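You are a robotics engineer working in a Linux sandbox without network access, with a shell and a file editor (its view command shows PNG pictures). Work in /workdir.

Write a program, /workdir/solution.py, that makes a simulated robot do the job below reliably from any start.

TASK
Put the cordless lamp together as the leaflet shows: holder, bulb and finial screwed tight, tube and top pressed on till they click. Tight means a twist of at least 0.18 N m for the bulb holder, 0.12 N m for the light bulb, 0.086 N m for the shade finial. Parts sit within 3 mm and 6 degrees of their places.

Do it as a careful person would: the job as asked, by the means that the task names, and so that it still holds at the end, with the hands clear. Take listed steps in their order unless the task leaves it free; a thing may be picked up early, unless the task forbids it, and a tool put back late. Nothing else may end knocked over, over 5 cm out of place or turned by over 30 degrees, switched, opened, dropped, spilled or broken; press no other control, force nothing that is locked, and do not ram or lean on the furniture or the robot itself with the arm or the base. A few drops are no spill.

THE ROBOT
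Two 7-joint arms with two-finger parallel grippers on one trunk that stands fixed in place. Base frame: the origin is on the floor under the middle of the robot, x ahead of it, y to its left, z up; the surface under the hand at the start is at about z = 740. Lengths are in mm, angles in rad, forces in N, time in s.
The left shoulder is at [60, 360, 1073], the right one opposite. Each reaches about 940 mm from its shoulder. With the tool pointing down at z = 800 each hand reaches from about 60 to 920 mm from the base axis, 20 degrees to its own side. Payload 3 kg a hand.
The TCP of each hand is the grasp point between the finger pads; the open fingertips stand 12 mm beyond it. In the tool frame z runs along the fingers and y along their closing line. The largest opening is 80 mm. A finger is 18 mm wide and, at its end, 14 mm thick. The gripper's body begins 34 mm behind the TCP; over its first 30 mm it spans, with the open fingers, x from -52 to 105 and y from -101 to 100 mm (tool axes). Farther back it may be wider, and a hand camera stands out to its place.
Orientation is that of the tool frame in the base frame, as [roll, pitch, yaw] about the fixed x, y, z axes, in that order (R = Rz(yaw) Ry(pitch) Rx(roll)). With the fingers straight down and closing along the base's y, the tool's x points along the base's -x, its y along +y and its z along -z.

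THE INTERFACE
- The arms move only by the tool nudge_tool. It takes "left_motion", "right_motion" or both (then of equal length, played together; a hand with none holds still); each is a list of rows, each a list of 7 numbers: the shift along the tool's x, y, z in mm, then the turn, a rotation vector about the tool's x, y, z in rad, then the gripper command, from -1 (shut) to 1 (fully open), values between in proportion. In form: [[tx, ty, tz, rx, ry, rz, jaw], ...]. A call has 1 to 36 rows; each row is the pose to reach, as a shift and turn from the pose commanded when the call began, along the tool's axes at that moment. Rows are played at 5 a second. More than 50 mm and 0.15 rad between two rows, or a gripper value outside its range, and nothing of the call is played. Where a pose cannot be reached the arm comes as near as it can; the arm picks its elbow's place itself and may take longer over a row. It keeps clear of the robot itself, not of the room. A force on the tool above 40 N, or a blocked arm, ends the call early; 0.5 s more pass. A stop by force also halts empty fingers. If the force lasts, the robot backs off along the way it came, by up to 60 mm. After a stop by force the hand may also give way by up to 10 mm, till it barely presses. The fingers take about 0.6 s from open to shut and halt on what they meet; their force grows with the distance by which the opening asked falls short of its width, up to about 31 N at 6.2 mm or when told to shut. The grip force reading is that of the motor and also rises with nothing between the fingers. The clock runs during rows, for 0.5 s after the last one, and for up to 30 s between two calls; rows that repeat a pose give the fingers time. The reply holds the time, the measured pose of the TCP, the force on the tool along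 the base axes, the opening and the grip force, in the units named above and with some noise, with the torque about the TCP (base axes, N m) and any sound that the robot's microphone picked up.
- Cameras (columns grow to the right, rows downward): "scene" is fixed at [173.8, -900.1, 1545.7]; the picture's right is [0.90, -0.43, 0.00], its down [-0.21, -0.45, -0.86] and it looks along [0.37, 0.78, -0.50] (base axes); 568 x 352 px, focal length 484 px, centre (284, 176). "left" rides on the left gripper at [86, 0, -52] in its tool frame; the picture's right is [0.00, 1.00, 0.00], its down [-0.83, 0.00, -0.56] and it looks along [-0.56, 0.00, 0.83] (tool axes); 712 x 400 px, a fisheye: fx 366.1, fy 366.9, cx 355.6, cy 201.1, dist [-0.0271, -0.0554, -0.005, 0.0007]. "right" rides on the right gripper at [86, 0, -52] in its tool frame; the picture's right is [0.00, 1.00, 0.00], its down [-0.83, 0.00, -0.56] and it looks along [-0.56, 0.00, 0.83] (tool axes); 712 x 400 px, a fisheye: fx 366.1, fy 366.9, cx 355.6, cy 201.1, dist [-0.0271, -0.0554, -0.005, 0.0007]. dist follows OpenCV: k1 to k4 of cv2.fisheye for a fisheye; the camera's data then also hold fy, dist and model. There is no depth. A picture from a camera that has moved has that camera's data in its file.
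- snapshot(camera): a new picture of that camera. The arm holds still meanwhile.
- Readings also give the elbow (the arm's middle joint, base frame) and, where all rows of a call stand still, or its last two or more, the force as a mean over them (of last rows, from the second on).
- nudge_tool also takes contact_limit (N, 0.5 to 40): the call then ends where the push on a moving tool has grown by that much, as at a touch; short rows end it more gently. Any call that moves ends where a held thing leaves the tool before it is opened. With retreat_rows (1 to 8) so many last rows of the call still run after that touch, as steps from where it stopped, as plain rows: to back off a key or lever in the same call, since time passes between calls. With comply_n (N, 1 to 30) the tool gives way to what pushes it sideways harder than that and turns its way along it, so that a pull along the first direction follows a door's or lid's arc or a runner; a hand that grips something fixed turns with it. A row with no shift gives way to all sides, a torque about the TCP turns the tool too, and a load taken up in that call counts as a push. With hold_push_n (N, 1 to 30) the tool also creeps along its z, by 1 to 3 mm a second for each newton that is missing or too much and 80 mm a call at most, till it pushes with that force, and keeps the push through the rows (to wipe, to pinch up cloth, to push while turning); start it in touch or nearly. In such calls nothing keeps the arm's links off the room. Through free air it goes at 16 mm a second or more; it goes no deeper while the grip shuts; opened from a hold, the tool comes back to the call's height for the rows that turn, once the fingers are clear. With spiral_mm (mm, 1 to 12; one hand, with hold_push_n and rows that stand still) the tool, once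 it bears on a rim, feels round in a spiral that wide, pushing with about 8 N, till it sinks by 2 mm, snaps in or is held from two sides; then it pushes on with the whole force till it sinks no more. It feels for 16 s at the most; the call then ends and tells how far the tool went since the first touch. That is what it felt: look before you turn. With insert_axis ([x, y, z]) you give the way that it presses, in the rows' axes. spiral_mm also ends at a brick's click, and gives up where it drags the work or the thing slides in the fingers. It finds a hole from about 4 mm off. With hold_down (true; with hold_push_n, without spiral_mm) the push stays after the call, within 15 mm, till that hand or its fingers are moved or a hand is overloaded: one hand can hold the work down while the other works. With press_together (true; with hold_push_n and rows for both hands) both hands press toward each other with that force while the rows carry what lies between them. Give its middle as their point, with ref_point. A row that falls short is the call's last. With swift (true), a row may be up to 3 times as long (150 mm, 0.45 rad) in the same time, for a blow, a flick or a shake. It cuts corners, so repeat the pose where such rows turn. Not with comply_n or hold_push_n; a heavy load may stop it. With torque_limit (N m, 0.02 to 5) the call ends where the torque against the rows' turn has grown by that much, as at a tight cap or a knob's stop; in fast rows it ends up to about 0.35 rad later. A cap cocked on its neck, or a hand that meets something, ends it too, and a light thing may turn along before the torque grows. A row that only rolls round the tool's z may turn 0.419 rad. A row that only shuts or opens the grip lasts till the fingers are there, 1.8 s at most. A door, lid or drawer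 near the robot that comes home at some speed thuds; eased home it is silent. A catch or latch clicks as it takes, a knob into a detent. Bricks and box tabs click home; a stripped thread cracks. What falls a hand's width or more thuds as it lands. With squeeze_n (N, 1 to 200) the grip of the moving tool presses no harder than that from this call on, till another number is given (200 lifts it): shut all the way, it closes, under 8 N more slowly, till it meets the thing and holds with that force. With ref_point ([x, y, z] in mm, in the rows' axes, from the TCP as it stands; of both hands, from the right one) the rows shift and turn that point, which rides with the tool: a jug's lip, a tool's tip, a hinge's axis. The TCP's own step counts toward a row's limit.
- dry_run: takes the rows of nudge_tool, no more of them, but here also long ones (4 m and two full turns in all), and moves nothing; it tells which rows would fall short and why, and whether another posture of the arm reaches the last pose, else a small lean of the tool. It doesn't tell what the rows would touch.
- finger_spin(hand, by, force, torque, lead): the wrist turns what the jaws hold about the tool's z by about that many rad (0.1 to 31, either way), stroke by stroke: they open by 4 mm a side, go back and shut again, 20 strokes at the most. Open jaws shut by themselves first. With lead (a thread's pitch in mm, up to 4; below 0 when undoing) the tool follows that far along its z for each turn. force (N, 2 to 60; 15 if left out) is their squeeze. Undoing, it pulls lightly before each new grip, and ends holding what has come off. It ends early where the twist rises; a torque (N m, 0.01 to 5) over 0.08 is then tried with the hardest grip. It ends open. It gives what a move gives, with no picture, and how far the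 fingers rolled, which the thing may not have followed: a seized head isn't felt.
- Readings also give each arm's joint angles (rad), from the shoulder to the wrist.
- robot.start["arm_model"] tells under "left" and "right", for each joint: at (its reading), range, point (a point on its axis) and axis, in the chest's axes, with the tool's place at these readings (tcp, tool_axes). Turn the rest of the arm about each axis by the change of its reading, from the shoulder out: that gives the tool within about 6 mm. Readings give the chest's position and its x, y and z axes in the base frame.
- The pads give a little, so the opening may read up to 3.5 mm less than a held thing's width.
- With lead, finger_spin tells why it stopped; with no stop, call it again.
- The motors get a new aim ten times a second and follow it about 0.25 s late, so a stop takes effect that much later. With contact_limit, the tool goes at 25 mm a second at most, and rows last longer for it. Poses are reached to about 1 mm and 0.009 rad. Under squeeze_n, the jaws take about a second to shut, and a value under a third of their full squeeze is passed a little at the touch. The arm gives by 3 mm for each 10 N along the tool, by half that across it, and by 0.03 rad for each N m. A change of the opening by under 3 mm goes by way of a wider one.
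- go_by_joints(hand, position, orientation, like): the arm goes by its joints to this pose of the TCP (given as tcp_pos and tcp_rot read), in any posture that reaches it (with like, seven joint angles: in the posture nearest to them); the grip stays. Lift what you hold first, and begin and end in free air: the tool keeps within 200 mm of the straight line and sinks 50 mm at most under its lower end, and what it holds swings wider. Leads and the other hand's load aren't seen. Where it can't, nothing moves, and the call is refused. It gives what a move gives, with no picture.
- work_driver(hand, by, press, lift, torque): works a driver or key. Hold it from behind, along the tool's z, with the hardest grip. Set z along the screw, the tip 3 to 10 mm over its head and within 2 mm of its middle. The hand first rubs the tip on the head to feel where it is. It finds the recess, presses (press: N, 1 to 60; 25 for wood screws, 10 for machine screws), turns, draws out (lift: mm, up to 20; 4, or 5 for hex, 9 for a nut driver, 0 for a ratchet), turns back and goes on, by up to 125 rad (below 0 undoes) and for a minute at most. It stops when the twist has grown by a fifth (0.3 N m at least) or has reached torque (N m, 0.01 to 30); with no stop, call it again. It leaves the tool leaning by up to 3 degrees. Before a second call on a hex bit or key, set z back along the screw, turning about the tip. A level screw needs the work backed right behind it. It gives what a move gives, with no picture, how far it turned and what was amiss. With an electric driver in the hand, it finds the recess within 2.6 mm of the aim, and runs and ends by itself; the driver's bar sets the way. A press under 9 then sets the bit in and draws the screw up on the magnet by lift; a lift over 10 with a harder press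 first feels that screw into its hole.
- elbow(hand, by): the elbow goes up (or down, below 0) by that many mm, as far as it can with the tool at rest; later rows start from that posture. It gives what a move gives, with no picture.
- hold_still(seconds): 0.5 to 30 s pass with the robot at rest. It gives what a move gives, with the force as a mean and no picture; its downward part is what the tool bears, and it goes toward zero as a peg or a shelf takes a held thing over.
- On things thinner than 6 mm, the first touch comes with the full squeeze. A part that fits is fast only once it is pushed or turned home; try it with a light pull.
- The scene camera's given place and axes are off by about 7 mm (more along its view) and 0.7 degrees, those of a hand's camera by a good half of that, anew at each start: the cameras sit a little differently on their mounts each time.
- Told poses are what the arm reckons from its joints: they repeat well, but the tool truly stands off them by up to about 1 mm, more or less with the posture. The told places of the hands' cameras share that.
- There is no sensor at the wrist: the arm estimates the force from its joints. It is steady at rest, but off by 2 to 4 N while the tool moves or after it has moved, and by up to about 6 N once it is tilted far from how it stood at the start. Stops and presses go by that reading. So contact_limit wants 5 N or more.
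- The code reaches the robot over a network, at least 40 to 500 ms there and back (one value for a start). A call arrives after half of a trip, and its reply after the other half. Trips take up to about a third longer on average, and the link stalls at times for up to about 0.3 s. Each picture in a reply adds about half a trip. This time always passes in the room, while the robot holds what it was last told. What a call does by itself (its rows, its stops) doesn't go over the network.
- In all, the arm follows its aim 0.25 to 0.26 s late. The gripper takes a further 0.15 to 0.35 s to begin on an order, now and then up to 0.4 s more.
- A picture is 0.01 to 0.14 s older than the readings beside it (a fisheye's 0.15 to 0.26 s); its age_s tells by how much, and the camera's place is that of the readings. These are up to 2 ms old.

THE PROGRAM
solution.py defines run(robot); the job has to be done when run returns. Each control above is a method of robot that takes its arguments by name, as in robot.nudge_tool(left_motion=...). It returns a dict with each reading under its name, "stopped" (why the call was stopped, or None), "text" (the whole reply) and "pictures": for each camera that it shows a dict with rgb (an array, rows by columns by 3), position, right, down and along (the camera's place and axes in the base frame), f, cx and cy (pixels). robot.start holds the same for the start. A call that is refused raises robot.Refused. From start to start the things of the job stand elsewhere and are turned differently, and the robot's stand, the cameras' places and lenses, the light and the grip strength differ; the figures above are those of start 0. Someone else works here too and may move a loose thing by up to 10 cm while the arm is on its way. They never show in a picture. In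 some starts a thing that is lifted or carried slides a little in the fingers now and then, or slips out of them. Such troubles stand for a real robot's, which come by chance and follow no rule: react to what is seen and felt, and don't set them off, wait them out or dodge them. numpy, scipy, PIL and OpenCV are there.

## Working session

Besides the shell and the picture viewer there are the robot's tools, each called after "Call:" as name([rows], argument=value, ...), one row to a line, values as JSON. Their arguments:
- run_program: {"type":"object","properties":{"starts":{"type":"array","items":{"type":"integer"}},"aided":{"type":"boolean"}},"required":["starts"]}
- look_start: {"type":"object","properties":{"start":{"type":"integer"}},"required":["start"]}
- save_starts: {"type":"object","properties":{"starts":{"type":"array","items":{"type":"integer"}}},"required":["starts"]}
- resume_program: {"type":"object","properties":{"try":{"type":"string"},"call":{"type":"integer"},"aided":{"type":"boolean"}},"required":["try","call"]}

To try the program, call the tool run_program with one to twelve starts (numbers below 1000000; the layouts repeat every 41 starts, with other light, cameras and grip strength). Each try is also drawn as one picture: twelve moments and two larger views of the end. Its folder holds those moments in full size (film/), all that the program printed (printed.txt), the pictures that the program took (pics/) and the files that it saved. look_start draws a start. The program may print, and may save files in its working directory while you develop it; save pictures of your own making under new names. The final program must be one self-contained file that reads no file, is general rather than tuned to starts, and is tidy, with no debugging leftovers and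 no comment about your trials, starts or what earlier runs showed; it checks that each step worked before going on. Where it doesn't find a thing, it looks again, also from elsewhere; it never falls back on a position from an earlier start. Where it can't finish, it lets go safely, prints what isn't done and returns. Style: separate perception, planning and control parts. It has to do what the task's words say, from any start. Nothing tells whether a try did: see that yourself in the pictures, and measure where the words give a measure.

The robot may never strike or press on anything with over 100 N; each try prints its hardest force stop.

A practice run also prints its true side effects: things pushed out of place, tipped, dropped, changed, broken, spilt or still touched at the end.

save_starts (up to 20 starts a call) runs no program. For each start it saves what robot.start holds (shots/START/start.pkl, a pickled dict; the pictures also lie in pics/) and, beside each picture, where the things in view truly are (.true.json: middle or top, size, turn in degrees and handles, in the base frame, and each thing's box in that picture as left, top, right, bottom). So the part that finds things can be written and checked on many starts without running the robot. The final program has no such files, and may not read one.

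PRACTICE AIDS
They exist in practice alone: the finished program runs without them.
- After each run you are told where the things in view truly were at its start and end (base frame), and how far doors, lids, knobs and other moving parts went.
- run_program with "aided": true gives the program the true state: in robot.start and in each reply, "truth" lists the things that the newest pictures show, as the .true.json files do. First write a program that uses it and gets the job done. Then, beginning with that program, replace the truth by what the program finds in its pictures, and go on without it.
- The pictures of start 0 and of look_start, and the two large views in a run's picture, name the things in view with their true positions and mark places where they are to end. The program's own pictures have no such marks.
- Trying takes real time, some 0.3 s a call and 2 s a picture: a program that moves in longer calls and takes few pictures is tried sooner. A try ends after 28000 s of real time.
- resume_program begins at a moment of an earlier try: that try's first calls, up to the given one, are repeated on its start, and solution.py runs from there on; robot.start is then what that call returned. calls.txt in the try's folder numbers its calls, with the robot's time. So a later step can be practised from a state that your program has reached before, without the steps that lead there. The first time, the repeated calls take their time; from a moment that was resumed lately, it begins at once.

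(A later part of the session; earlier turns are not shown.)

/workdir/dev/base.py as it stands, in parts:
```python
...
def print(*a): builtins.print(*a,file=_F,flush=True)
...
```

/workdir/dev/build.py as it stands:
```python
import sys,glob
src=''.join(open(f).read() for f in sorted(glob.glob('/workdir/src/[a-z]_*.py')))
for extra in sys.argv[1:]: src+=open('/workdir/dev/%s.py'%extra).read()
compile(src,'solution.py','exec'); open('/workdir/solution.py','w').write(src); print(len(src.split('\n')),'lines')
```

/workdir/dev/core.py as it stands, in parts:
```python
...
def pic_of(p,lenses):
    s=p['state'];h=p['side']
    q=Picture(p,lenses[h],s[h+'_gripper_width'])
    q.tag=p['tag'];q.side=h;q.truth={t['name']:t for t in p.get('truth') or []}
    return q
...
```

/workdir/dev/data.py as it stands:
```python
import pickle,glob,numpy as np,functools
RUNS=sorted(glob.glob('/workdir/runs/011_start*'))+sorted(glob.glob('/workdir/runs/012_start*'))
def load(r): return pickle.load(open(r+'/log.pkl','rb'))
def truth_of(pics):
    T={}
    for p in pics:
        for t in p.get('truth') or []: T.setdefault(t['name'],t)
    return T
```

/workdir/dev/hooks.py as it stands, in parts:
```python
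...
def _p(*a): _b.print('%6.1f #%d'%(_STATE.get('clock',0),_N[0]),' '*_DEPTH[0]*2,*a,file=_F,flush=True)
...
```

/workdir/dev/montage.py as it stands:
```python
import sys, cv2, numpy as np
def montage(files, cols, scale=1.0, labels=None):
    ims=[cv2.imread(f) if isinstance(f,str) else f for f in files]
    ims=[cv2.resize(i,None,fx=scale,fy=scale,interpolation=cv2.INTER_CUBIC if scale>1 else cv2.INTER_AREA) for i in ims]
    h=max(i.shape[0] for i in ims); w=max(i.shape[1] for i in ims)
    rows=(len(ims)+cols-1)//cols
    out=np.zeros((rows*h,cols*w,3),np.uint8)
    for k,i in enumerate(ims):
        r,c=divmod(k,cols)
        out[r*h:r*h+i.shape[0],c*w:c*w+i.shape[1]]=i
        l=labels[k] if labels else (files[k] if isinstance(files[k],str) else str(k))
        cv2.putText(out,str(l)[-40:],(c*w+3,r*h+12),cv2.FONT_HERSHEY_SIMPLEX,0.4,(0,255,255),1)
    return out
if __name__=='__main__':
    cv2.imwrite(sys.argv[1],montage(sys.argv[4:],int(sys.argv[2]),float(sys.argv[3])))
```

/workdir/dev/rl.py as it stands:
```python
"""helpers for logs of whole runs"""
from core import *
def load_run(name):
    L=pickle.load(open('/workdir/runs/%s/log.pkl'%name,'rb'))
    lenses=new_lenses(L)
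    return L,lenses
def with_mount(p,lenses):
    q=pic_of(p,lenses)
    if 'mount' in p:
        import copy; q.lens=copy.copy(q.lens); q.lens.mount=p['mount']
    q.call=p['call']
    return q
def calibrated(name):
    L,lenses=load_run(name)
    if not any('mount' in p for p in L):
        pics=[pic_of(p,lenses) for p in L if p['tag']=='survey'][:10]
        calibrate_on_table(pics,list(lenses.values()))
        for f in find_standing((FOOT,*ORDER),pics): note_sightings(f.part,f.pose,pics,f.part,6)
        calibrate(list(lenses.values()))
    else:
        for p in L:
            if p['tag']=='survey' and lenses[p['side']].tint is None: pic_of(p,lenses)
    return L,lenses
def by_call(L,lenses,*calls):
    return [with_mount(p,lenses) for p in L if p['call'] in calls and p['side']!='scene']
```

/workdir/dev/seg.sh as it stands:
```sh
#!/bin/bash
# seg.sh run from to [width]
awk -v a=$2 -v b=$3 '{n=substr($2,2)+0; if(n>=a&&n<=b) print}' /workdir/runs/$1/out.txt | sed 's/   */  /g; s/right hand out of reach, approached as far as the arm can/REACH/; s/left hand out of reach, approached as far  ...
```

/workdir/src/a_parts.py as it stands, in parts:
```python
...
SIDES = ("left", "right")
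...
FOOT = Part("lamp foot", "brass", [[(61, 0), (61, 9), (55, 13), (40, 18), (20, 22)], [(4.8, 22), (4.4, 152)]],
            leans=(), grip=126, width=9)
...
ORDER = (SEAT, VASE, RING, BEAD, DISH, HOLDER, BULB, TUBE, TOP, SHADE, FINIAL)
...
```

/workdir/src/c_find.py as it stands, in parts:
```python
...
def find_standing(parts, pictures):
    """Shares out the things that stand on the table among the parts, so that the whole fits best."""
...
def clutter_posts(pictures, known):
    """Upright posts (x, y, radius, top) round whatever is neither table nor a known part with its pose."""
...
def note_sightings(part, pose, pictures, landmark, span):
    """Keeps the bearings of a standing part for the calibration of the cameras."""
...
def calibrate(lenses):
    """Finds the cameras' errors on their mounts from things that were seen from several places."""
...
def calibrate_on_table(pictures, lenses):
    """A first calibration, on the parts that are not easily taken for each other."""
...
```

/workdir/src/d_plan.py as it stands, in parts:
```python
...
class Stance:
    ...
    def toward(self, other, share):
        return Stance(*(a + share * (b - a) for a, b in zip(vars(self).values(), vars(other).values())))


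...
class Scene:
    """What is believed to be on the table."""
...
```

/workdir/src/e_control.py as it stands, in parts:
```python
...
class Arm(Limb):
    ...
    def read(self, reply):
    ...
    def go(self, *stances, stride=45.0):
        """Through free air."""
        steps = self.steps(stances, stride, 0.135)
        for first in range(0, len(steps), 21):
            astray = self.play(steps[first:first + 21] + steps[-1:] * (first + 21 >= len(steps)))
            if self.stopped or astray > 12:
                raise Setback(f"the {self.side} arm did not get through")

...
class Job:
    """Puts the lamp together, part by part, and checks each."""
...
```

```bash
cd /workdir/dev && cat > t19.py <<'E'
import pickle,sys,numpy as np
np.set_printoptions(precision=2,suppress=True,linewidth=220)
name,a,b=sys.argv[1],int(sys.argv[2]),int(sys.argv[3])
L=pickle.load(open('/workdir/runs/%s/log.pkl'%name,'rb'))
last=None
for p in L:
    s=p['state']
    if a<=p['call']<=b:
        row=(np.array(s['left_tcp_pos']).round(),np.array(s['left_joint angles']),np.array(s['left_elbow']).round())
        if last is None or np.abs(row[1]-last[1]).max()>0.02: print(p['call'],*row)
        last=row
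E
python3 t19.py 015_start3 0 260; echo; python3 t19.py 015_start7 100 400
```

```text
0 [ 580.  321. 1052.] [ 0.06 -0.06  0.02  2.19  0.    1.01  0.07] [ 125.  355. 1393.]
3 [ 400.  300. 1060.] [ 0.1  -0.58  0.06  2.64  0.05  1.16  0.13] [ -43.  366. 1383.]
5 [ 640.  130. 1060.] [ 0.12  0.25  0.28  1.79 -0.07  1.12  1.56] [ 210.  319. 1360.]
7 [ 640.  330. 1060.] [-0.22  0.11  0.28  1.96 -0.03  1.07 -1.06] [ 176.  363. 1378.]
9 [ 640.  280. 1060.] [-0.12  0.04  0.27  2.1  -0.07  0.83  0.27] [ 154.  349. 1386.]
11 [ 520.  150. 1060.] [ 0.02 -0.12  0.39  2.23  0.05  1.03  0.39] [  96.  327. 1396.]
14 [ 400.  331. 1060.] [-0.08 -0.65  0.15  2.71  0.1   1.08 -0.  ] [ -65.  338. 1374.]
28 [670.  64. 936.] [ 0.18  0.55  0.32  1.67 -0.2   0.95 -0.85] [ 284.  292. 1301.]
30 [624.  32. 937.] [ 0.35  0.46  0.19  1.79 -0.11  0.9   0.06] [ 255.  271. 1319.]
32 [620. -23. 937.] [ 0.55  0.54  0.06  1.66 -0.04  0.95  1.  ] [ 255.  235. 1303.]
34 [464. 277. 854.] [ 0.19  0.09  0.02  2.61 -0.13  0.57 -0.4 ] [ 168.  337. 1380.]
36 [465. 276. 784.] [ 0.2   0.3   0.    2.58 -0.19  0.39 -0.35] [ 230.  325. 1350.]
40 [465. 277. 755.] [ 0.21  0.4  -0.02  2.55 -0.21  0.33 -0.33] [ 254.  319. 1332.]
42 [678.  -1. 913.] [ 0.43  0.78  0.14  1.29 -0.11  1.22  0.06] [ 310.  232. 1240.]
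51 [670.  64. 937.] [ 0.2   0.55  0.29  1.67 -0.18  0.94 -0.87] [ 283.  290. 1301.]
53 [620. -23. 937.] [ 0.58  0.53  0.03  1.68 -0.02  0.93  0.98] [ 252.  233. 1304.]
56 [636. 322. 897.] [ 0.12  0.33 -0.05  2.12  0.02  0.7  -0.01] [ 239.  343. 1345.]
58 [636. 320. 827.] [ 0.11  0.47 -0.04  2.11  0.03  0.56 -0.02] [ 276.  339. 1317.]
62 [636. 320. 765.] [ 0.12  0.62 -0.04  2.08  0.07  0.45 -0.05] [ 309.  334. 1283.]
64 [678.   0. 926.] [ 0.43  0.67  0.13  1.48 -0.09  1.    0.05] [ 292.  243. 1271.]
75 [669.  63. 938.] [ 0.22  0.55  0.28  1.67 -0.18  0.95 -0.87] [ 282.  288. 1302.]
77 [618. -23. 937.] [ 0.59  0.53  0.02  1.68 -0.01  0.94  0.98] [ 251.  231. 1304.]
80 [779. 179. 851.] [ 0.21  0.87  0.05  1.33 -0.04  0.95  0.02] [ 347.  294. 1215.]
82 [778. 178. 781.] [ 0.21  0.99  0.04  1.29 -0.05  0.86  0.03] [ 362.  290. 1177.]
86 [778. 178. 754.] [ 0.22  1.04  0.04  1.27 -0.05  0.83  0.03] [ 367.  289. 1160.]
88 [676.   1. 914.] [ 0.41  0.68  0.15  1.49 -0.12  0.98  0.06] [ 295.  244. 1268.]
98 [669.  64. 936.] [ 0.2   0.55  0.3   1.67 -0.19  0.94 -0.86] [ 283.  291. 1301.]
100 [619. -23. 937.] [ 0.57  0.53  0.04  1.67 -0.02  0.94  0.98] [ 253.  233. 1304.]
103 [739. 302. 874.] [ 0.11  0.64 -0.03  1.67  0.03  0.84 -0.02] [ 313.  334. 1278.]
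105 [740. 300. 804.] [ 0.11  0.77 -0.03  1.65  0.04  0.73 -0.02] [ 337.  331. 1244.]
111 [739. 300. 757.] [ 0.11  0.86 -0.02  1.62  0.04  0.66 -0.02] [ 352.  330. 1216.]
113 [678.   0. 916.] [ 0.43  0.68  0.13  1.48 -0.1   0.99  0.05] [ 294.  242. 1267.]
121 [669.  63. 937.] [ 0.22  0.55  0.28  1.68 -0.18  0.94 -0.86] [ 281.  288. 1302.]
123 [618. -23. 938.] [ 0.59  0.53  0.02  1.67 -0.01  0.94  0.98] [ 251.  231. 1304.]
126 [651. 198. 854.] [ 0.23  0.5   0.04  1.98 -0.03  0.67  0.02] [ 276.  306. 1312.]
128 [650. 196. 783.] [ 0.24  0.64  0.03  1.96 -0.04  0.54  0.02] [ 308.  297. 1276.]
132 [651. 196. 754.] [ 0.24  0.71  0.03  1.93 -0.04  0.5   0.03] [ 321.  294. 1258.]
134 [679.  -0. 914.] [ 0.42  0.69  0.14  1.48 -0.11  0.99  0.06] [ 296.  242. 1265.]
143 [669.  64. 937.] [ 0.21  0.55  0.29  1.66 -0.18  0.96 -0.86] [ 283.  289. 1301.]
145 [619. -23. 937.] [ 0.57  0.53  0.03  1.68 -0.01  0.94  0.98] [ 252.  233. 1304.]
149 [ 399.  331. 1060.] [ 0.3  -0.66 -0.2   2.71 -0.14  1.09  0.21] [ -59.  415. 1372.]
211 [ 670.   64. 1007.] [ 0.54  0.45 -0.1   1.61  0.05  1.08 -1.  ] [ 247.  259. 1321.]
213 [ 620.  -23. 1007.] [ 0.87  0.47 -0.33  1.6   0.17  1.09  0.88] [ 218.  214. 1319.]
215 [481.  59. 929.] [ 0.84  0.12 -0.22  2.32  0.04  0.7  -0.03] [ 152.  284. 1377.]
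217 [481.  58. 859.] [ 0.87  0.28 -0.24  2.33  0.12  0.54 -0.09] [ 181.  247. 1354.]
221 [480.  58. 815.] [ 0.84  0.39 -0.2   2.33  0.17  0.44 -0.12] [ 201.  226. 1335.]
223 [ 678.    2. 1047.] [ 0.75  0.57 -0.3   1.35  0.17  1.24 -0.09] [ 250.  217. 1297.]
235 [ 670.   64. 1016.] [ 0.57  0.45 -0.14  1.6   0.07  1.1  -1.02] [ 243.  256. 1323.]
237 [ 619.  -23. 1017.] [ 0.9   0.47 -0.37  1.6   0.18  1.11  0.87] [ 213.  213. 1321.]
243 [ 400.  330. 1060.] [ 0.6  -0.73 -0.48  2.69 -0.34  1.14  0.38] [ -46.  479. 1358.]

101 [678.   0. 914.] [ 0.67  0.69 -0.18  1.48  0.14  0.98 -0.07] [ 276.  208. 1266.]
109 [670.  64. 936.] [ 0.5   0.53 -0.05  1.68  0.03  0.93 -0.99] [ 265.  254. 1304.]
111 [619. -22. 937.] [ 0.87  0.55 -0.32  1.67  0.21  0.95  0.84] [ 229.  199. 1301.]
114 [610. 238. 874.] [ 0.57  0.36 -0.35  2.17  0.2   0.64 -0.13] [ 230.  284. 1341.]
116 [610. 238. 804.] [ 0.51  0.52 -0.27  2.15  0.28  0.51 -0.19] [ 267.  270. 1309.]
122 [609. 237. 757.] [ 0.47  0.63 -0.22  2.12  0.32  0.43 -0.23] [ 292.  263. 1282.]
124 [678.   0. 917.] [ 0.69  0.69 -0.21  1.48  0.16  0.99 -0.09] [ 273.  205. 1266.]
134 [670.  64. 937.] [ 0.53  0.53 -0.09  1.67  0.05  0.94 -1.  ] [ 263.  250. 1304.]
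136 [618. -23. 938.] [ 0.9   0.56 -0.36  1.67  0.23  0.95  0.84] [ 226.  195. 1301.]
140 [ 404.  324. 1056.] [ 0.59 -0.69 -0.46  2.69 -0.33  1.11  0.38] [ -40.  471. 1363.]
160 [505. -66. 854.] [ 0.76  0.5   0.01  1.97  0.    0.67 -0.27] [ 223.  206. 1310.]
162 [505. -65. 784.] [ 0.78  0.65 -0.02  1.94  0.03  0.55 -0.28] [ 243.  180. 1275.]
166 [506. -66. 754.] [ 0.79  0.72 -0.02  1.92  0.02  0.5  -0.27] [ 252.  170. 1257.]
168 [678.   0. 914.] [ 0.64  0.68 -0.15  1.49  0.11  0.98 -0.06] [ 277.  212. 1267.]
178 [669.  64. 937.] [ 0.44  0.53  0.01  1.67 -0.01  0.94 -0.98] [ 268.  260. 1304.]
180 [619. -23. 937.] [ 0.83  0.55 -0.27  1.67  0.17  0.96  0.87] [ 234.  204. 1301.]
183 [498. 344. 872.] [ 0.45  0.11 -0.4   2.51  0.01  0.66 -0.26] [ 174.  340. 1379.]
185 [496. 343. 800.] [ 0.46  0.32 -0.38  2.5   0.19  0.49 -0.37] [ 228.  310. 1349.]
189 [497. 343. 767.] [ 0.42  0.42 -0.32  2.48  0.25  0.41 -0.42] [ 254.  302. 1330.]
199 [501. 340. 871.] [ 0.51  0.12 -0.45  2.5   0.03  0.66 -0.28] [ 175.  336. 1378.]
201 [500. 340. 801.] [ 0.5   0.33 -0.41  2.49  0.22  0.49 -0.41] [ 229.  305. 1347.]
205 [501. 339. 767.] [ 0.46  0.43 -0.34  2.46  0.28  0.43 -0.44] [ 254.  296. 1327.]
215 [500. 340. 871.] [ 0.54  0.12 -0.47  2.5   0.03  0.67 -0.27] [ 175.  335. 1378.]
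217 [500. 340. 801.] [ 0.53  0.33 -0.43  2.49  0.22  0.5  -0.41] [ 228.  302. 1347.]
222 [500. 340. 767.] [ 0.47  0.43 -0.36  2.46  0.3   0.42 -0.46] [ 254.  294. 1327.]
232 [500. 340. 871.] [ 0.57  0.13 -0.51  2.51  0.04  0.66 -0.28] [ 175.  334. 1377.]
234 [500. 340. 801.] [ 0.55  0.34 -0.45  2.49  0.25  0.5  -0.42] [ 228.  299. 1346.]
238 [500. 339. 767.] [ 0.49  0.44 -0.37  2.46  0.32  0.43 -0.47] [ 253.  290. 1327.]
248 [500. 340. 870.] [ 0.62  0.13 -0.56  2.5   0.06  0.66 -0.29] [ 175.  331. 1377.]
250 [501. 340. 801.] [ 0.59  0.35 -0.48  2.48  0.28  0.5  -0.45] [ 227.  294. 1346.]
254 [501. 340. 768.] [ 0.53  0.44 -0.41  2.46  0.36  0.43 -0.5 ] [ 253.  285. 1326.]
264 [500. 340. 871.] [ 0.65  0.13 -0.59  2.5   0.06  0.66 -0.29] [ 175.  329. 1377.]
266 [500. 339. 801.] [ 0.63  0.35 -0.52  2.48  0.3   0.51 -0.46] [ 227.  289. 1345.]
270 [500. 340. 767.] [ 0.56  0.45 -0.43  2.46  0.39  0.44 -0.52] [ 252.  280. 1325.]
280 [500. 340. 870.] [ 0.7   0.14 -0.63  2.5   0.08  0.66 -0.3 ] [ 176.  326. 1377.]
282 [500. 340. 801.] [ 0.66  0.36 -0.55  2.48  0.32  0.51 -0.47] [ 226.  286. 1344.]
286 [500. 339. 768.] [ 0.58  0.45 -0.45  2.46  0.42  0.44 -0.55] [ 251.  277. 1325.]
296 [500. 340. 871.] [ 0.76  0.14 -0.69  2.5   0.09  0.67 -0.31] [ 174.  324. 1377.]
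298 [500. 340. 801.] [ 0.7   0.37 -0.58  2.48  0.36  0.52 -0.51] [ 226.  279. 1343.]
303 [500. 340. 767.] [ 0.63  0.47 -0.49  2.45  0.46  0.46 -0.56] [ 251.  269. 1322.]
313 [500. 340. 871.] [ 0.88  0.16 -0.8   2.51  0.13  0.67 -0.34] [ 174.  316. 1376.]
315 [500. 340. 800.] [ 0.74  0.38 -0.62  2.48  0.4   0.53 -0.52] [ 225.  273. 1341.]
319 [500. 339. 767.] [ 0.66  0.47 -0.52  2.45  0.5   0.46 -0.59] [ 249.  264. 1321.]
329 [500. 340. 871.] [ 0.94  0.17 -0.87  2.5   0.16  0.67 -0.36] [ 174.  310. 1375.]
331 [501. 339. 801.] [ 0.79  0.4  -0.66  2.47  0.44  0.54 -0.56] [ 224.  266. 1339.]
336 [500. 340. 767.] [ 0.71  0.49 -0.56  2.44  0.54  0.47 -0.62] [ 248.  256. 1319.]
346 [499. 341. 870.] [ 1.02  0.19 -0.94  2.5   0.2   0.67 -0.39] [ 173.  303. 1374.]
348 [500. 340. 802.] [ 0.84  0.41 -0.71  2.47  0.48  0.55 -0.58] [ 222.  258. 1338.]
354 [500. 340. 768.] [ 0.76  0.5  -0.6   2.44  0.58  0.48 -0.66] [ 246.  248. 1317.]
364 [500. 340. 871.] [ 1.11  0.22 -1.03  2.5   0.25  0.68 -0.43] [ 172.  292. 1372.]
366 [500. 340. 801.] [ 0.9   0.44 -0.76  2.46  0.54  0.56 -0.62] [ 221.  248. 1334.]
372 [500. 339. 768.] [ 0.83  0.53 -0.66  2.43  0.65  0.52 -0.7 ] [ 244.  235. 1312.]
382 [500. 340. 871.] [ 1.21  0.26 -1.11  2.49  0.33  0.7  -0.49] [ 171.  276. 1368.]
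384 [500. 340. 801.] [ 0.98  0.47 -0.83  2.46  0.62  0.59 -0.68] [ 219.  233. 1328.]
390 [500. 340. 767.] [ 0.88  0.56 -0.71  2.42  0.72  0.54 -0.74] [ 242.  224. 1307.]
```

```bash
cd /workdir && grep -n "leant\|blocked" runs/015_start*/out.txt | cut -c1-260; dev/seg.sh 015_start7 380 400 220
```

```text
runs/015_start3/out.txt:349: 562.1 #238    . l 13  [ 412.2  310.5 1056.5] F [-1.7, -0.1, -0.4] w 80.1 0.1 STOP:stopped in row 12 (left hand): the arm was blocked; the commanded pose ['the left forearm leant on something, up to 75 N']
runs/015_start3/out.txt:352: 564.5 #239    . l 4  [ 409.8  312.6 1055.3] F [-1.0, -0.7, -0.8] w 80.1 0.1 STOP:stopped in row 3 (left hand): the arm was blocked; the commanded pose  ['the left forearm leant on something, up to 31 N']
runs/015_start7/out.txt:189: 270.9 #137    . l 13  [ 403.7  324.  1056.1] F [-0.4, 1.2, 0.5] w 80.0 0.0 STOP:stopped in row 13 (left hand): the arm was blocked; the commanded pose ['the left forearm leant on something, up to 49 N', 'hardest press of base, trun
runs/015_start7/out.txt:570: 708.3 #392        . l 7 {'contact_limit': 8.0} [499.6 339.8 777.2] F [-0.1, 0.0, -0.2] w 27.4 31.7  ['the left forearm leant on something, up to 8 N', 'hardest press of base, trunk or arm so far: 42 N']
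runs/015_start7/out.txt:571: 711.7 #393        . l 13 {'contact_limit': 5.0} [501.7 339.4 771.9] F [-0.8, -0.4, -0.8] w 27.4 32.1 STOP:stopped in row 9 (left hand): the arm was blocked (forearm on somethin ['the left forearm leant on something, up to 53 N', 'h
runs/015_start7/out.txt:572: 714.1 #394        . l 8 {'contact_limit': 5.0} [500.7 338.5 767. ] F [0.0, 0.5, 1.2] w 27.4 32.0  ['the left forearm leant on something, up to 28 N', 'hardest press of base, trunk or arm so far: 52 N']
runs/015_start7/out.txt:573: 715.4 #395        . l 2 {'contact_limit': 5.0} [500.6 338.4 767. ] F [-0.9, 0.2, 2.9] w 27.4 31.9  ['the left forearm leant on something, up to 39 N', 'hardest press of base, trunk or arm so far: 52 N']
runs/015_start7/out.txt:574: 716.5 #396        . l 1  [500.8 337.3 767.6] F [-0.6, -0.3, 0.3] w 51.4 0.1 STOP:stopped in row 1 (left hand): the arm was blocked (forearm on somethin ['the left forearm leant on something, up to 43 N', 'hardest press of base, tru
runs/015_start7/out.txt:575: 718.4 #397        . l 8  [499.6 336.3 768. ] F [-0.5, -0.4, -0.7] w 51.4 0.0 STOP:stopped in row 2 (left hand): the arm was blocked (forearm on somethin ['the left forearm leant on something, up to 44 N', 'hardest press of base, tr
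runs/015_start7/out.txt:600: 743.8 #412        . l 3 {'contact_limit': 5.0} [500.2 340.  767.3] F [-0.2, -0.4, -0.2] w 26.6 31.8 STOP:stopped in row 3 (left hand): the force on the tool changed by as much ['the left forearm leant on something, up to 12 N', 'ha
runs/015_start7/out.txt:601: 745.4 #413        . l 1  [500.2 339.9 767.4] F [-0.1, -0.6, 0.3] w 50.6 0.1  ['the left forearm leant on something, up to 10 N', 'hardest press of base, trunk or arm so far: 52 N']
runs/015_start7/out.txt:602: 747.8 #414        . l 8  [499.6 340.8 928.2] F [-0.9, -0.5, -0.6] w 50.6 0.1  ['the left forearm leant on something, up to 15 N', 'hardest press of base, trunk or arm so far: 52 N']
runs/015_start7/out.txt:607: 753.0 #417    . l 8  [459.7 336.1 980.5] F [-0.4, -0.8, 0.7] w 79.5 0.1 STOP:stopped in row 5 (left hand): the arm was blocked (forearm on somethin ['the left forearm leant on something, up to 64 N', 'hardest press of base, trunk o
runs/015_start9/out.txt:321: 499.8 #223    . l 14  [ 408.5  314.3 1053.8] F [0.2, -1.7, -0.4] w 79.9 0.2 STOP:stopped in row 13 (left hand): the arm was blocked; the commanded pose ['the left forearm leant on something, up to 43 N']
runs/015_start9/out.txt:324: 502.6 #224    . l 4  [ 406.1  317.6 1054. ] F [-0.7, 0.1, 1.2] w 79.9 0.1 STOP:stopped in row 3 (left hand): the arm was blocked (forearm on somethin ['the left forearm leant on something, up to 29 N']
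 688.4 #380  .dry every row is in reach
 688.4 #380  > carry_out plan(bulb holder left c3.9 <[500.  340.  767.1] y-18 t8> -> [500. 340.] y-33 t8)
 688.4 #380  > take plan(bulb holder left c3.9 <[500.  340.  767.1] y-18 t8> -> [500. 340.] y-33 t8)
 691.5 #381  . l 6  [500.1 339.6 870.9] F [-0.2, 0.2, 0.7] w 79.8 0.0  ['hardest press of base, trunk or arm so far: 42 N']
 691.5 #381  > sighted left bulb holder <[500. 340. 740.] lean 0 head 0> 12
 691.5 #382  = sighted  -> <[499.5 339.9 740. ] lean 0 head 0> TRUTH [500.0, 340.0] z[740.0, 772.0] tilt0
 693.6 #383  . l 3  [500.  339.7 801. ] F [-1.9, 1.3, 0.3] w 79.8 0.0  ['hardest press of base, trunk or arm so far: 42 N']
 693.6 #383  > sighted left bulb holder <[499.5 339.9 740. ] lean 0 head 0> 5
 693.6 #384  = sighted  -> <[500.1 339.9 740. ] lean 0 head 0> TRUTH [500.0, 340.0] z[740.0, 772.0] tilt0
 696.0 #385  . l 2  [500.  339.4 790.3] F [-0.8, -0.6, 0.0] w 50.9 0.1  ['hardest press of base, trunk or arm so far: 42 N']
 697.2 #386  . l 2  [499.9 339.3 791.2] F [-0.4, -0.3, 0.3] w 50.9 0.2  ['hardest press of base, trunk or arm so far: 42 N']
 698.5 #387  . l 2  [499.9 339.3 791.2] F [-0.4, -0.9, 0.3] w 50.9 0.0  ['hardest press of base, trunk or arm so far: 42 N']
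 700.3 #388  . l 4 {'contact_limit': 8.0} [500.3 339.8 767.2] F [-0.9, 0.2, 0.6] w 50.9 0.2  ['hardest press of base, trunk or arm so far: 42 N']
 702.0 #389  . l 1  [500.1 340.2 767.3] F [-0.5, -0.2, -0.1] w 27.4 32.4  ['hardest press of base, trunk or arm so far: 42 N']
 702.0 #390  = depth_in_hand bulb holder [-4. -0. 27.] [ 0.1  0.  -1. ] -> -0.03 TRUTH [500.0, 340.0] z[740.0, 772.0] tilt0
 702.0 #390  = take  -> -0.03 
 702.0 #390  > set_down left [500. 340.] -0.57 0.14
 706.0 #391  . l 11  [499.6 340.3 807.5] F [-1.2, 0.4, -0.3] w 27.4 31.8  ['hardest press of base, trunk or arm so far: 42 N']
 708.3 #392  . l 7 {'contact_limit': 8.0} [499.6 339.8 777.2] F [-0.1, 0.0, -0.2] w 27.4 31.7  ['the left forearm leant on something, up to 8 N', 'hardest press of base, trunk or arm so far: 42 N']
 711.7 #393  . l 13 {'contact_limit': 5.0} [501.7 339.4 771.9] F [-0.8, -0.4, -0.8] w 27.4 32.1 STOP: 9 (left hand): the arm was blocked (forearm on somethin ['the left forearm leant on something, up to 53 N', 'hardest p
 714.1 #394  . l 8 {'contact_limit': 5.0} [500.7 338.5 767. ] F [0.0, 0.5, 1.2] w 27.4 32.0  ['the left forearm leant on something, up to 28 N', 'hardest press of base, trunk or arm so far: 52 N']
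 715.4 #395  . l 2 {'contact_limit': 5.0} [500.6 338.4 767. ] F [-0.9, 0.2, 2.9] w 27.4 31.9  ['the left forearm leant on something, up to 39 N', 'hardest press of base, trunk or arm so far: 52 N']
 716.5 #396  . l 1  [500.8 337.3 767.6] F [-0.6, -0.3, 0.3] w 51.4 0.1 STOP: 1 (left hand): the arm was blocked (forearm on somethin ['the left forearm leant on something, up to 43 N', 'hardest press of base, trunk or ar
 718.4 #397  . l 8  [499.6 336.3 768. ] F [-0.5, -0.4, -0.7] w 51.4 0.0 STOP: 2 (left hand): the arm was blocked (forearm on somethin ['the left forearm leant on something, up to 44 N', 'hardest press of base, trunk or a
 718.4 #397  ! set_down Setback the left arm did not get through
 718.4 #397  ! carry_out Setback the left arm did not get through
 718.4 #397  ! install Setback the left arm did not get through
 718.4 #397  > install bulb holder
 720.6 #398  . l elbow {'by': 24.02128778244696} [499.8 336.1 768.2] F [-0.4, 0.0, 1.3] w 51.4 0.0  ['hardest press of base, trunk or arm so far: 52 N']
 720.6 #399  .dry every row is in reach
 720.6 #399  > carry_out plan(bulb holder left c3.9 <[500.  340.  767.1] y-18 t8> -> [500. 340.] y-33 t8)
 720.6 #399  > take plan(bulb holder left c3.9 <[500.  340.  767.1] y-18 t8> -> [500. 340.] y-33 t8)
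 723.8 #400  . l 10  [499.8 339.9 870.4] F [-0.6, -0.9, 0.2] w 51.4 0.1  ['hardest press of base, trunk or arm so far: 52 N']
 723.8 #400  > sighted left bulb holder <[500. 340. 740.] lean 0 head 0> 12
```

```bash
cd /workdir && cat > dev/exp_elbow.py <<'E'

def _run(robot):
    job=Job(robot); L,R=job.arms
    def show(tag):
        _p(tag,np.array(_STATE['left_joint angles']).round(2).tolist(),_STATE['left_elbow'],_STATE['left_tcp_pos'],_STATE['text'][-300:].replace('\n',' | '))
    show('start')
    L.read(robot.elbow(hand='left',by=30.0)); show('elbow 30')
    L.read(robot.elbow(hand='left',by=30.0)); show('elbow 30')
    L.read(robot.elbow(hand='left',by=-10.0)); show('elbow -10')
    L.read(robot.elbow(hand='left',by=30.0)); show('elbow 30')
    j=list(_STATE['left_joint angles']); j[0]+=j[2]; j[2]=0; j[4]=0
    L.read(robot.go_by_joints(hand='left',position=_STATE['left_tcp_pos'],orientation=_STATE['left_tcp_rot'],like=j)); show('joints')
    L.aim=L.point,L.axes
    a=L.stance
    for s in (0.3,0.6,0.8,1.0):
        L.go(a.toward(L.home,s)); show('go %s'%s)
    L.read(robot.elbow(hand='left',by=30.0)); show('elbow 30')
E
python3 dev/build.py hooks exp_elbow
```

```text
1683 lines
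```

Call:
resume_program(try="runs/015_start3", call=237)

```text
start 3: the program crashed; ended at 559 s after 0 calls; force stops 0; side effects: none; picture: runs/016_start3/film.png
truly, at the start (base frame, mm): seat disc middle [465.0, 275.0, 747.0], turned 16.0 degrees; pear vase middle [637.0, 320.0, 769.0], turned -27.0 degrees; spacer ring middle [778.0, 178.0, 745.0], turned 70.0 degrees; round bead middle [740.0, 300.0, 757.0], turned 121.0 degrees; gallery dish middle [650.0, 196.0, 747.0], turned 178.0 degrees; lamp shade middle [750.0, -327.0, 794.0], turned -167.0 degrees; bulb holder middle [547.0, 8.0, 756.0], turned 79.0 degrees; light bulb middle [583.0, -241.0, 770.0], turned -2.0 degrees; opal tube middle [480.0, 58.0, 785.0], turned 35.0 degrees; studded top middle [441.0, -355.0, 762.0], turned 10.0 degrees; shade finial middle [720.0, -181.0, 754.0], turned -123.0 degrees; lamp foot middle [678.0, 0.0, 816.0], turned -90.0 degrees; espresso cup middle [660.0, -500.0, 768.0], turned -90.0 degrees
truly, at the end (base frame, mm): seat disc middle [679.0, 0.0, 768.0], turned 28.0 degrees; pear vase middle [678.0, 0.0, 804.0], turned -55.0 degrees; spacer ring middle [678.0, 0.0, 838.0], turned 53.0 degrees; round bead middle [679.0, 1.0, 861.0], turned 95.0 degrees; gallery dish middle [678.0, 1.0, 885.0], turned 163.0 degrees; lamp shade middle [750.0, -327.0, 794.0], turned -167.0 degrees; light bulb middle [678.0, 0.0, 932.0], turned -153.0 degrees; opal tube middle [678.0, 1.0, 927.0], turned 41.0 degrees; studded top middle [441.0, -355.0, 762.0], turned 10.0 degrees; shade finial middle [720.0, -181.0, 754.0], turned -123.0 degrees; lamp foot middle [678.0, 0.0, 816.0], turned -90.0 degrees; leaflet middle [924.0, 19.0, 873.0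], turned -91.0 degrees; espresso cup middle [660.0, -500.0, 768.0], turned -90.0 degrees; espresso spoon middle [557.0, -587.0, 755.0], turned -90.0 degrees; espresso spoon middle [593.0, -587.0, 755.0], turned -90.0 degrees
Traceback (most recent call last):
  File "solution.py", line 1663, in run
    try: _run(_Spy(robot))
         ~~~~^^^^^^^^^^^^^
  File "solution.py", line 1668, in _run
    job=Job(robot); L,R=job.arms
  File "solution.py", line 1636, in _i
    def _i(self,robot): _JOB.append(self); _init(self,robot)
                                           ~~~~~^^^^^^^^^^^^
  File "solution.py", line 1200, in __init__
    self.arms = [Arm(robot, side) for side in SIDES]
                 ~~~^^^^^^^^^^^^^
  File "solution.py", line 1076, in __init__
    self.lens = Lens(start["pictures"][side], self.point, self.axes)
                     ~~~~~~~~~~~~~~~~~^^^^^^
KeyError: 'right'
```

```bash
cd /workdir && cat > dev/exp_elbow.py <<'E'

def _run(robot):
    robot.start['pictures']={s:robot._r.snapshot(camera=s)['pictures'][s] for s in SIDES}
    if 'arm_model' not in robot.start: robot.start['arm_model']={s:{'point':[np.array([60,360*k,0.])]} for s,k in (('left',1),('right',-1))}
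    job=Job(robot); L,R=job.arms
    def show(tag):
        _p(tag,np.array(_STATE['left_joint angles']).round(2).tolist(),_STATE['left_elbow'],_STATE['left_tcp_pos'],_STATE['text'][-300:].replace('\n',' | '))
    show('start')
    L.read(robot.elbow(hand='left',by=30.0)); show('elbow 30')
    L.read(robot.elbow(hand='left',by=30.0)); show('elbow 30')
    L.read(robot.elbow(hand='left',by=-10.0)); show('elbow -10')
    L.read(robot.elbow(hand='left',by=30.0)); show('elbow 30')
    j=list(_STATE['left_joint angles']); j[0]+=j[2]; j[2]=0; j[4]=0
    L.read(robot.go_by_joints(hand='left',position=_STATE['left_tcp_pos'],orientation=_STATE['left_tcp_rot'],like=j)); show('joints')
    L.aim=L.point,L.axes
    a=L.stance
    for s in (0.3,0.6,0.8,1.0):
        L.go(a.toward(L.home,s)); show('go %s'%s)
    L.read(robot.elbow(hand='left',by=30.0)); show('elbow 30')
E
python3 dev/build.py hooks exp_elbow
```

```text
1685 lines
```

Call:
resume_program(try="runs/015_start3", call=237)

```text
start 3: the program ran to its end; ended at 571 s after 12 calls; force stops 0; side effects: none; picture: runs/017_start3/film.png
truly, at the start (base frame, mm): seat disc middle [465.0, 275.0, 747.0], turned 16.0 degrees; pear vase middle [637.0, 320.0, 769.0], turned -27.0 degrees; spacer ring middle [778.0, 178.0, 745.0], turned 70.0 degrees; round bead middle [740.0, 300.0, 757.0], turned 121.0 degrees; gallery dish middle [650.0, 196.0, 747.0], turned 178.0 degrees; lamp shade middle [750.0, -327.0, 794.0], turned -167.0 degrees; bulb holder middle [547.0, 8.0, 756.0], turned 79.0 degrees; light bulb middle [583.0, -241.0, 770.0], turned -2.0 degrees; opal tube middle [480.0, 58.0, 785.0], turned 35.0 degrees; studded top middle [441.0, -355.0, 762.0], turned 10.0 degrees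; shade finial middle [720.0, -181.0, 754.0], turned -123.0 degrees; lamp foot middle [678.0, 0.0, 816.0], turned -90.0 degrees; espresso cup middle [660.0, -500.0, 768.0], turned -90.0 degrees
truly, at the end (base frame, mm): seat disc middle [679.0, 0.0, 768.0], turned 28.0 degrees; pear vase middle [678.0, 0.0, 804.0], turned -55.0 degrees; spacer ring middle [678.0, 0.0, 838.0], turned 53.0 degrees; round bead middle [679.0, 1.0, 861.0], turned 95.0 degrees; gallery dish middle [678.0, 1.0, 885.0], turned 163.0 degrees; lamp shade middle [750.0, -327.0, 794.0], turned -167.0 degrees; light bulb middle [678.0, 0.0, 932.0], turned -153.0 degrees; opal tube middle [678.0, 1.0, 927.0], turned 41.0 degrees; studded top middle [441.0, -355.0, 762.0], turned 10.0 degrees; shade finial middle [720.0, -181.0, 754.0], turned -123.0 degrees; espresso cup middle [660.0, -500.0, 768.0], turned -90.0 degrees; espresso spoon middle [557.0, -587.0, 755.0], turned -90.0 degrees; espresso spoon middle [593.0, -587.0, 755.0], turned -90.0 degrees
```

```bash
cd /workdir && cat runs/017_start3/out.txt | cut -c1-420
```

```text
 558.4 #0  start [0.9, 0.47, -0.37, 1.6, 0.18, 1.11, 0.87] [212.9, 213.1, 1321.0] [619.2, -22.7, 1016.7] taken
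 559.7 #1  . l elbow {'by': 30.0} [ 619.2  -22.7 1016.8] F [-1.0, -2.8, -0.6] w 80.1 0.1  ['left hand out of reach, approached as far as the arm can: row 1']
 559.7 #1  elbow 30 [0.9, 0.47, -0.37, 1.6, 0.18, 1.11, 0.87] [212.9, 213.1, 1321.0] [619.2, -22.7, 1016.8] 0.4, 1.6] | right_torque: [0.31, 0.21, 0.04] | right_gripper_width: 79.9 | right_grasp_force: 0.0 | right_joint angles: [-0.061, -0.649, 0.138, 2.704, 0.096, 1.087, 0.005] | right_elbow: [-65.2, -341.0, 1374.0] | chest position: [-0.0, 0.1, 1073.0] | chest axes: [[1.0, 0.0, 0.0], [0.0, 1.0, 0.0], [0.0, 0.0, 1.0
 560.7 #2  . l elbow {'by': 30.0} [ 619.2  -22.7 1016.8] F [-0.8, -2.9, -0.7] w 80.1 0.0  ['left hand out of reach, approached as far as the arm can: row 1']
 560.7 #2  elbow 30 [0.9, 0.47, -0.37, 1.6, 0.18, 1.11, 0.87] [212.9, 213.1, 1321.0] [619.2, -22.7, 1016.8]  0.3, 1.6] | right_torque: [0.3, 0.17, 0.01] | right_gripper_width: 79.9 | right_grasp_force: 0.0 | right_joint angles: [-0.061, -0.649, 0.138, 2.704, 0.096, 1.087, 0.005] | right_elbow: [-65.2, -341.0, 1374.0] | chest position: [-0.0, 0.1, 1073.0] | chest axes: [[1.0, 0.0, 0.0], [0.0, 1.0, 0.0], [0.0, 0.0, 1.0
 561.9 #3  . l elbow {'by': -10.0} [ 619.1  -22.9 1016.9] F [-1.9, -1.1, -0.6] w 80.1 0.1  
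 561.9 #3  elbow -10 [1.1, 0.52, -0.61, 1.59, 0.32, 1.13, 0.79] [200.0, 189.9, 1315.1] [619.1, -22.9, 1016.9] 0.6, 1.7] | right_torque: [0.31, 0.07, 0.06] | right_gripper_width: 79.9 | right_grasp_force: 0.2 | right_joint angles: [-0.061, -0.649, 0.138, 2.704, 0.096, 1.087, 0.005] | right_elbow: [-65.2, -341.0, 1374.0] | chest position: [-0.0, 0.1, 1073.0] | chest axes: [[1.0, 0.0, 0.0], [0.0, 1.0, 0.0], [0.0, 0.0, 1
 563.0 #4  . l elbow {'by': 30.0} [ 619.3  -22.4 1016.7] F [-2.4, -0.3, 0.3] w 80.1 0.0  ['left hand out of reach, approached as far as the arm can: row 1']
 563.0 #4  elbow 30 [0.98, 0.48, -0.46, 1.6, 0.24, 1.12, 0.84] [208.0, 203.8, 1319.1] [619.3, -22.4, 1016.7] .2, 2.4] | right_torque: [0.22, -0.03, 0.04] | right_gripper_width: 79.9 | right_grasp_force: 0.0 | right_joint angles: [-0.061, -0.649, 0.138, 2.704, 0.096, 1.087, 0.005] | right_elbow: [-65.2, -341.0, 1374.0] | chest position: [-0.0, 0.1, 1073.0] | chest axes: [[1.0, 0.0, 0.0], [0.0, 1.0, 0.0], [0.0, 0.0, 1.
 564.5 #5  . l go_by_joints {'position': [619.3, -22.4, 1016.7], 'orientation': [-3.138, -0.002, -2.766], 'like': [0.518, 0.482, 0, 1.595, 0, 1.117, 0.836]} [ 619.3  -21.9 1016.6] F [-0.4, -1.5, -0.1] w 80.1 0.1  
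 564.5 #5  joints [0.6, 0.44, -0.0, 1.6, 0.0, 1.1, 0.97] [231.9, 241.8, 1324.0] [619.3, -21.9, 1016.6] 0] | right_torque: [0.23, 0.08, -0.07] | right_gripper_width: 79.9 | right_grasp_force: 0.0 | right_joint angles: [-0.061, -0.649, 0.138, 2.704, 0.096, 1.087, 0.005] | right_elbow: [-65.2, -341.0, 1374.0] | chest position: [0.1, 0.1, 1073.0] | chest axes: [[1.0, 0.0, -0.0001], [0.0, 1.0, 0.0], [0.0001, 0.0, 1.0]]
 565.9 #6  . l 4  [ 553.3   83.6 1029.1] F [1.6, -1.8, 1.1] w 80.1 0.1  
 565.9 #6  go 0.3 [0.53, 0.09, -0.02, 2.06, 0.0, 0.98, 0.78] [156.9, 305.1, 1380.0] [553.3, 83.6, 1029.1] ght_grasp_force: 0.1 | right_joint angles: [-0.061, -0.649, 0.138, 2.704, 0.096, 1.089, 0.005] | right_elbow: [-65.2, -341.0, 1374.0] | left joints allow a turn about the tool's z of: [4.363, -1.222] | chest position: [-0.1, 0.1, 1073.0] | chest axes: [[1.0, 0.0002, 0.0], [-0.0002, 1.0, 0.0], [0.0, 0.0, 1.0]]
 567.3 #7  . l 4  [ 487.9  189.4 1042.5] F [-1.1, -1.7, -0.3] w 80.1 0.0  
 567.3 #7  go 0.6 [0.46, -0.22, -0.08, 2.4, -0.02, 0.97, 0.54] [71.1, 361.8, 1399.0] [487.9, 189.4, 1042.5] ght_grasp_force: 0.1 | right_joint angles: [-0.061, -0.649, 0.138, 2.704, 0.096, 1.089, 0.005] | right_elbow: [-65.2, -341.0, 1374.0] | left joints allow a turn about the tool's z of: [4.887, -1.571] | chest position: [-0.0, 0.1, 1073.0] | chest axes: [[1.0, 0.0002, 0.0], [-0.0002, 1.0, 0.0], [0.0, 0.0, 1.0]]
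 568.5 #8  . l 3  [ 443.8  260.4 1051.3] F [-1.2, -0.4, -0.6] w 80.1 0.0  
 568.5 #8  go 0.8 [0.4, -0.44, -0.14, 2.57, -0.07, 1.01, 0.38] [7.0, 395.2, 1392.9] [443.8, 260.4, 1051.3] sp_force: 0.0 | right_joint angles: [-0.061, -0.649, 0.138, 2.704, 0.094, 1.087, 0.005] | right_elbow: [-65.2, -341.0, 1374.0] | left joints allow a turn about the tool's z of: [4.887, -2.618] | chest position: [-0.1, 0.2, 1073.0] | chest axes: [[1.0, 0.0002, 0.0], [-0.0002, 1.0, -0.0001], [0.0, 0.0001, 1.0]]
 569.7 #9  . l 3  [ 400.4  331.3 1060.5] F [-0.8, 0.5, -0.4] w 80.1 0.1  
 569.7 #9  go 1.0 [0.34, -0.66, -0.24, 2.7, -0.17, 1.09, 0.22] [-58.0, 423.0, 1371.0] [400.4, 331.3, 1060.5] e: 0.2 | right_joint angles: [-0.061, -0.649, 0.138, 2.704, 0.096, 1.089, 0.005] | right_elbow: [-65.2, -341.0, 1374.0] | left joints allow a turn about the tool's z of: [4.712, -2.967] | chest position: [-0.0, 0.1, 1073.0] | chest axes: [[1.0, 0.0002, -0.0001], [-0.0002, 1.0, 0.0001], [0.0001, -0.0001, 1.0]]
 570.6 #10  . l elbow {'by': 30.0} [ 400.1  331.4 1060.3] F [-0.6, 0.3, -0.7] w 80.1 0.0  ['left hand out of reach, approached as far as the arm can: row 1']
 570.6 #10  elbow 30 [0.34, -0.66, -0.24, 2.7, -0.17, 1.09, 0.23] [-58.0, 423.0, 1371.0] [400.1, 331.4, 1060.3] .7, 3.0] | right_torque: [0.37, 0.07, -0.01] | right_gripper_width: 79.9 | right_grasp_force: 0.1 | right_joint angles: [-0.061, -0.651, 0.138, 2.704, 0.094, 1.089, 0.005] | right_elbow: [-65.2, -341.0, 1374.0] | chest position: [-0.0, 0.1, 1073.0] | chest axes: [[1.0, 0.0, 0.0], [0.0, 1.0, 0.0], [0.0, 0.0,
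```

```bash
cd /workdir/dev && cat core.py | head -60; cat t14.py; cat > t20.py <<'E'
from rl import *
import sys
def scene_of(name):
    L,lenses=load_run(name)
    pics=[pic_of(p,lenses) for p in L if p['tag']=='survey'][:10]
    calibrate_on_table(pics,list(lenses.values()))
    found={f.part:f.pose for f in find_standing((FOOT,*ORDER),pics)}
    for part,pose in found.items(): note_sightings(part,pose,pics,part,6)
    calibrate(list(lenses.values()))
    sc=Scene(); sc.clutter=clutter_posts(pics,found.items()); sc.lamp=found.pop(FOOT).base[:2]; sc.loose=found
    return sc
if __name__=='__main__':
    out={}
    for s in range(12):
        sc=scene_of('015_start%d'%s)
        out[s]=(sc.lamp,{p.name:q.base for p,q in sc.loose.items()},sc.clutter)
        w=sc.clutter[sc.clutter[:,3]>1300]
        print(s,sc.lamp.round(),len(sc.loose),'wall y',[ (x,int(w[(abs(w[:,0]-x)<30)&(w[:,1]>0),1].min(initial=999))) for x in (350,450,550,650,750,850)],'right',int(w[w[:,1]<-100,1].max(initial=-999)),flush=True)
    pickle.dump(out,open('scenes015.pkl','wb'))
E
python3 t20.py
```

```text
import sys,glob
sys.path.insert(0,'/workdir/dev')
from data import *
from montage import montage
for _f in sorted(glob.glob('/workdir/src/[a-z]_*.py')): exec(compile(open(_f).read(),_f,'exec'))
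np.set_printoptions(precision=2,suppress=True,linewidth=170)
PARTS={p.name:p for p in (FOOT,)+ORDER}
def pic_of(p,lenses):
    s=p['state'];h=p['side']
    q=Picture(p,lenses[h],s[h+'_gripper_width'])
    q.tag=p['tag'];q.side=h;q.truth={t['name']:t for t in p.get('truth') or []}
    return q
def overlay(tr,size=360,gamma=0.75,traces=None):
    pic=tr.picture; lo,hi=tr.pixels.min(0),tr.pixels.max(0); c=(lo+hi)/2; half=max(hi-lo)/2*1.15+6; k=size/(2*half)
    M=np.array([[k,0,size/2-k*c[0]],[0,k,size/2-k*c[1]]])
    im=cv2.warpAffine((255*(pic.data['rgb'][...,::-1]/255.)**gamma).astype('u1'),M,(size,size),flags=cv2.INTER_CUBIC)
    for t in traces or [tr]:
        for p,o in zip(t.pixels,t.outer):
            cv2.circle(im,tuple(np.rint((M[:,:2]@p+M[:,2])*8).astype(int)),8,(255,0,255) if o else (255,255,0),-1,cv2.LINE_AA,3)
    return im
def on_table(xy): return lambda v: standing(np.array(xy[:2])+v)
def new_lenses(L):
    return {p['side']:Lens(p,np.array(p['state'][p['side']+'_tcp_pos']),Rotation.from_euler('xyz',p['state'][p['side']+'_tcp_rot']).as_matrix()) for p in L if p['tag']=='start' and p['side']!='scene'}
def lenses_for(r,L):
    M=pickle.load(open('/workdir/dev/mounts.pkl','rb'))[r]; out=new_lenses(L)
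    for s in SIDES: out[s].mount,out[s].tint=M[s]
    return out
from core import *
import time
limbs=[Limb('left',np.array([60,360,1073.])),Limb('right',np.array([60,-360,1073.]))]
PL=Planner(limbs)
def show(p): return '%s %s c%.1f y%d t%d'%(p.hold.part.name.split()[-1],p.limb.side[0],p.cost,np.degrees(p.grasp.yaw),np.degrees(p.grasp.tilt))+('' if p.spot is None else ' ->%s y%d t%d'%(p.spot,np.degrees(p.yaw),np.degrees(p.tilt)))
def gap(sc,p):
    B=p.limb.balls(p.grasp,p.hold.opening); res=[]
    for name,posts in [('clutter',sc.clutter)]+[(a.name,np.array(posts_of(a,b))) for a,b in sc.things((p.hold.part,))]:
        aside=np.hypot(B[:,:1]-posts[:,0],B[:,1:2]-posts[:,1])-posts[:,2]; above=B[:,2:3]-posts[:,3]
        g=(np.hypot(np.maximum(aside,0),np.maximum(above,0))+np.minimum(np.maximum(aside,above),0)).min(1)-B[:,3]
        res.append((g.min(),name,g.argmin()))
    g=min(res); return ' gap%d(%s,%d)'%(g[0],g[1].split()[-1],g[2]) if g[0]<10 else ''
for r in RUNS[:19]:
    L=load(r); lenses=lenses_for(r,L); S=[p for p in L if p['tag']=='survey']; T=truth_of(S)
    P=[pic_of(p,lenses) for p in S]
    sc=Scene(np.array(T['lamp foot']['centre'][:2]),0,{a:standing(T[a.name]['centre']) for a in ORDER})
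    sc.clutter=clutter_posts(P,sc.things())
    t0=time.time(); out=[]
    fp=PL.foot_place(sc)
    if fp is not None: out.append('FOOT %s '%(fp-sc.lamp)+show(PL.shifting_plans(sc,FOOT,fp)[0])); sc.lamp=fp
    for part in ORDER:
        for k in range(5):
            o=PL.in_the_way(sc,part)
            pl=PL.shifting_plans(sc,o) if o else PL.plans(sc,part)
            if not pl: out.append('NOPLAN '+part.name); break
            p=pl[0]
            if p.cost>3 or abs(p.grasp.tilt)>0: out.append(('[%s] '%part.name.split()[-1] if o else '')+show(p)+gap(sc,p))
            if p.spot is None: break
            sc.loose[p.hold.part]=standing(p.spot)
        del sc.loose[part]; sc.count+=1
    print(r[-7:],'%.0fs'%(time.time()-t0),' | '.join(out))
0 [779. 150.] 11 wall y [(350, 999), (450, 744), (550, 744), (650, 744), (750, 744), (850, 744)] right -999
1 [779. -50.] 11 wall y [(350, 999), (450, 544), (550, 552), (650, 544), (750, 544), (850, 544)] right -999
2 [728.  99.] 11 wall y [(350, 999), (450, 696), (550, 696), (650, 696), (750, 688), (850, 688)] right -592
3 [679.   0.] 11 wall y [(350, 592), (450, 592), (550, 592), (650, 592), (750, 592), (850, 592)] right -352
4 [678. -50.] 11 wall y [(350, 544), (450, 544), (550, 544), (650, 544), (750, 544), (850, 544)] right -456
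5 [728. 100.] 11 wall y [(350, 999), (450, 696), (550, 696), (650, 696), (750, 696), (850, 688)] right -600
6 [678.  49.] 11 wall y [(350, 640), (450, 640), (550, 648), (650, 640), (750, 640), (850, 640)] right -344
7 [679.   1.] 11 wall y [(350, 592), (450, 592), (550, 600), (650, 592), (750, 592), (850, 592)] right -344
8 [678. 150.] 11 wall y [(350, 744), (450, 744), (550, 744), (650, 744), (750, 744), (850, 736)] right -248
9 [729. -49.] 11 wall y [(350, 999), (450, 544), (550, 544), (650, 544), (750, 544), (850, 544)] right -999
10 [678.  50.] 11 wall y [(350, 632), (450, 640), (550, 640), (650, 632), (750, 632), (850, 632)] right -336
11 [729. 151.] 11 wall y [(350, 999), (450, 744), (550, 744), (650, 744), (750, 744), (850, 744)] right -544
```

View /workdir/runs/015_start7/film/11_754s.png

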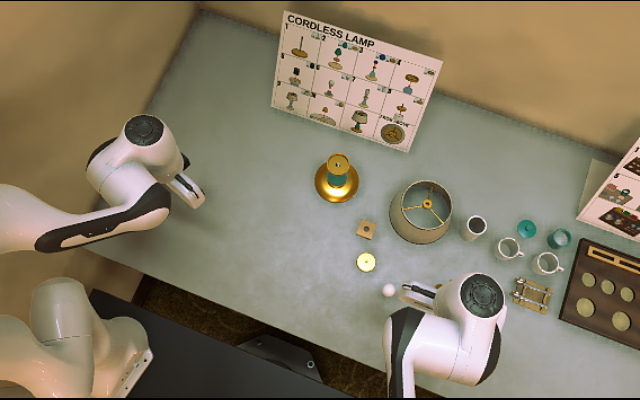

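```bash
cd /workdir && cat > dev/exp_elbow.py <<'E'

def _run(robot):
    _p(np.array(_STATE['left_joint angles']).round(2).tolist(),_STATE['left_elbow'],_STATE['left_tcp_pos'],_STATE['left_tcp_rot'],_STATE['text'])
    robot._r.snapshot(camera='scene')
E
python3 dev/build.py hooks exp_elbow
```

```text
1670 lines
```

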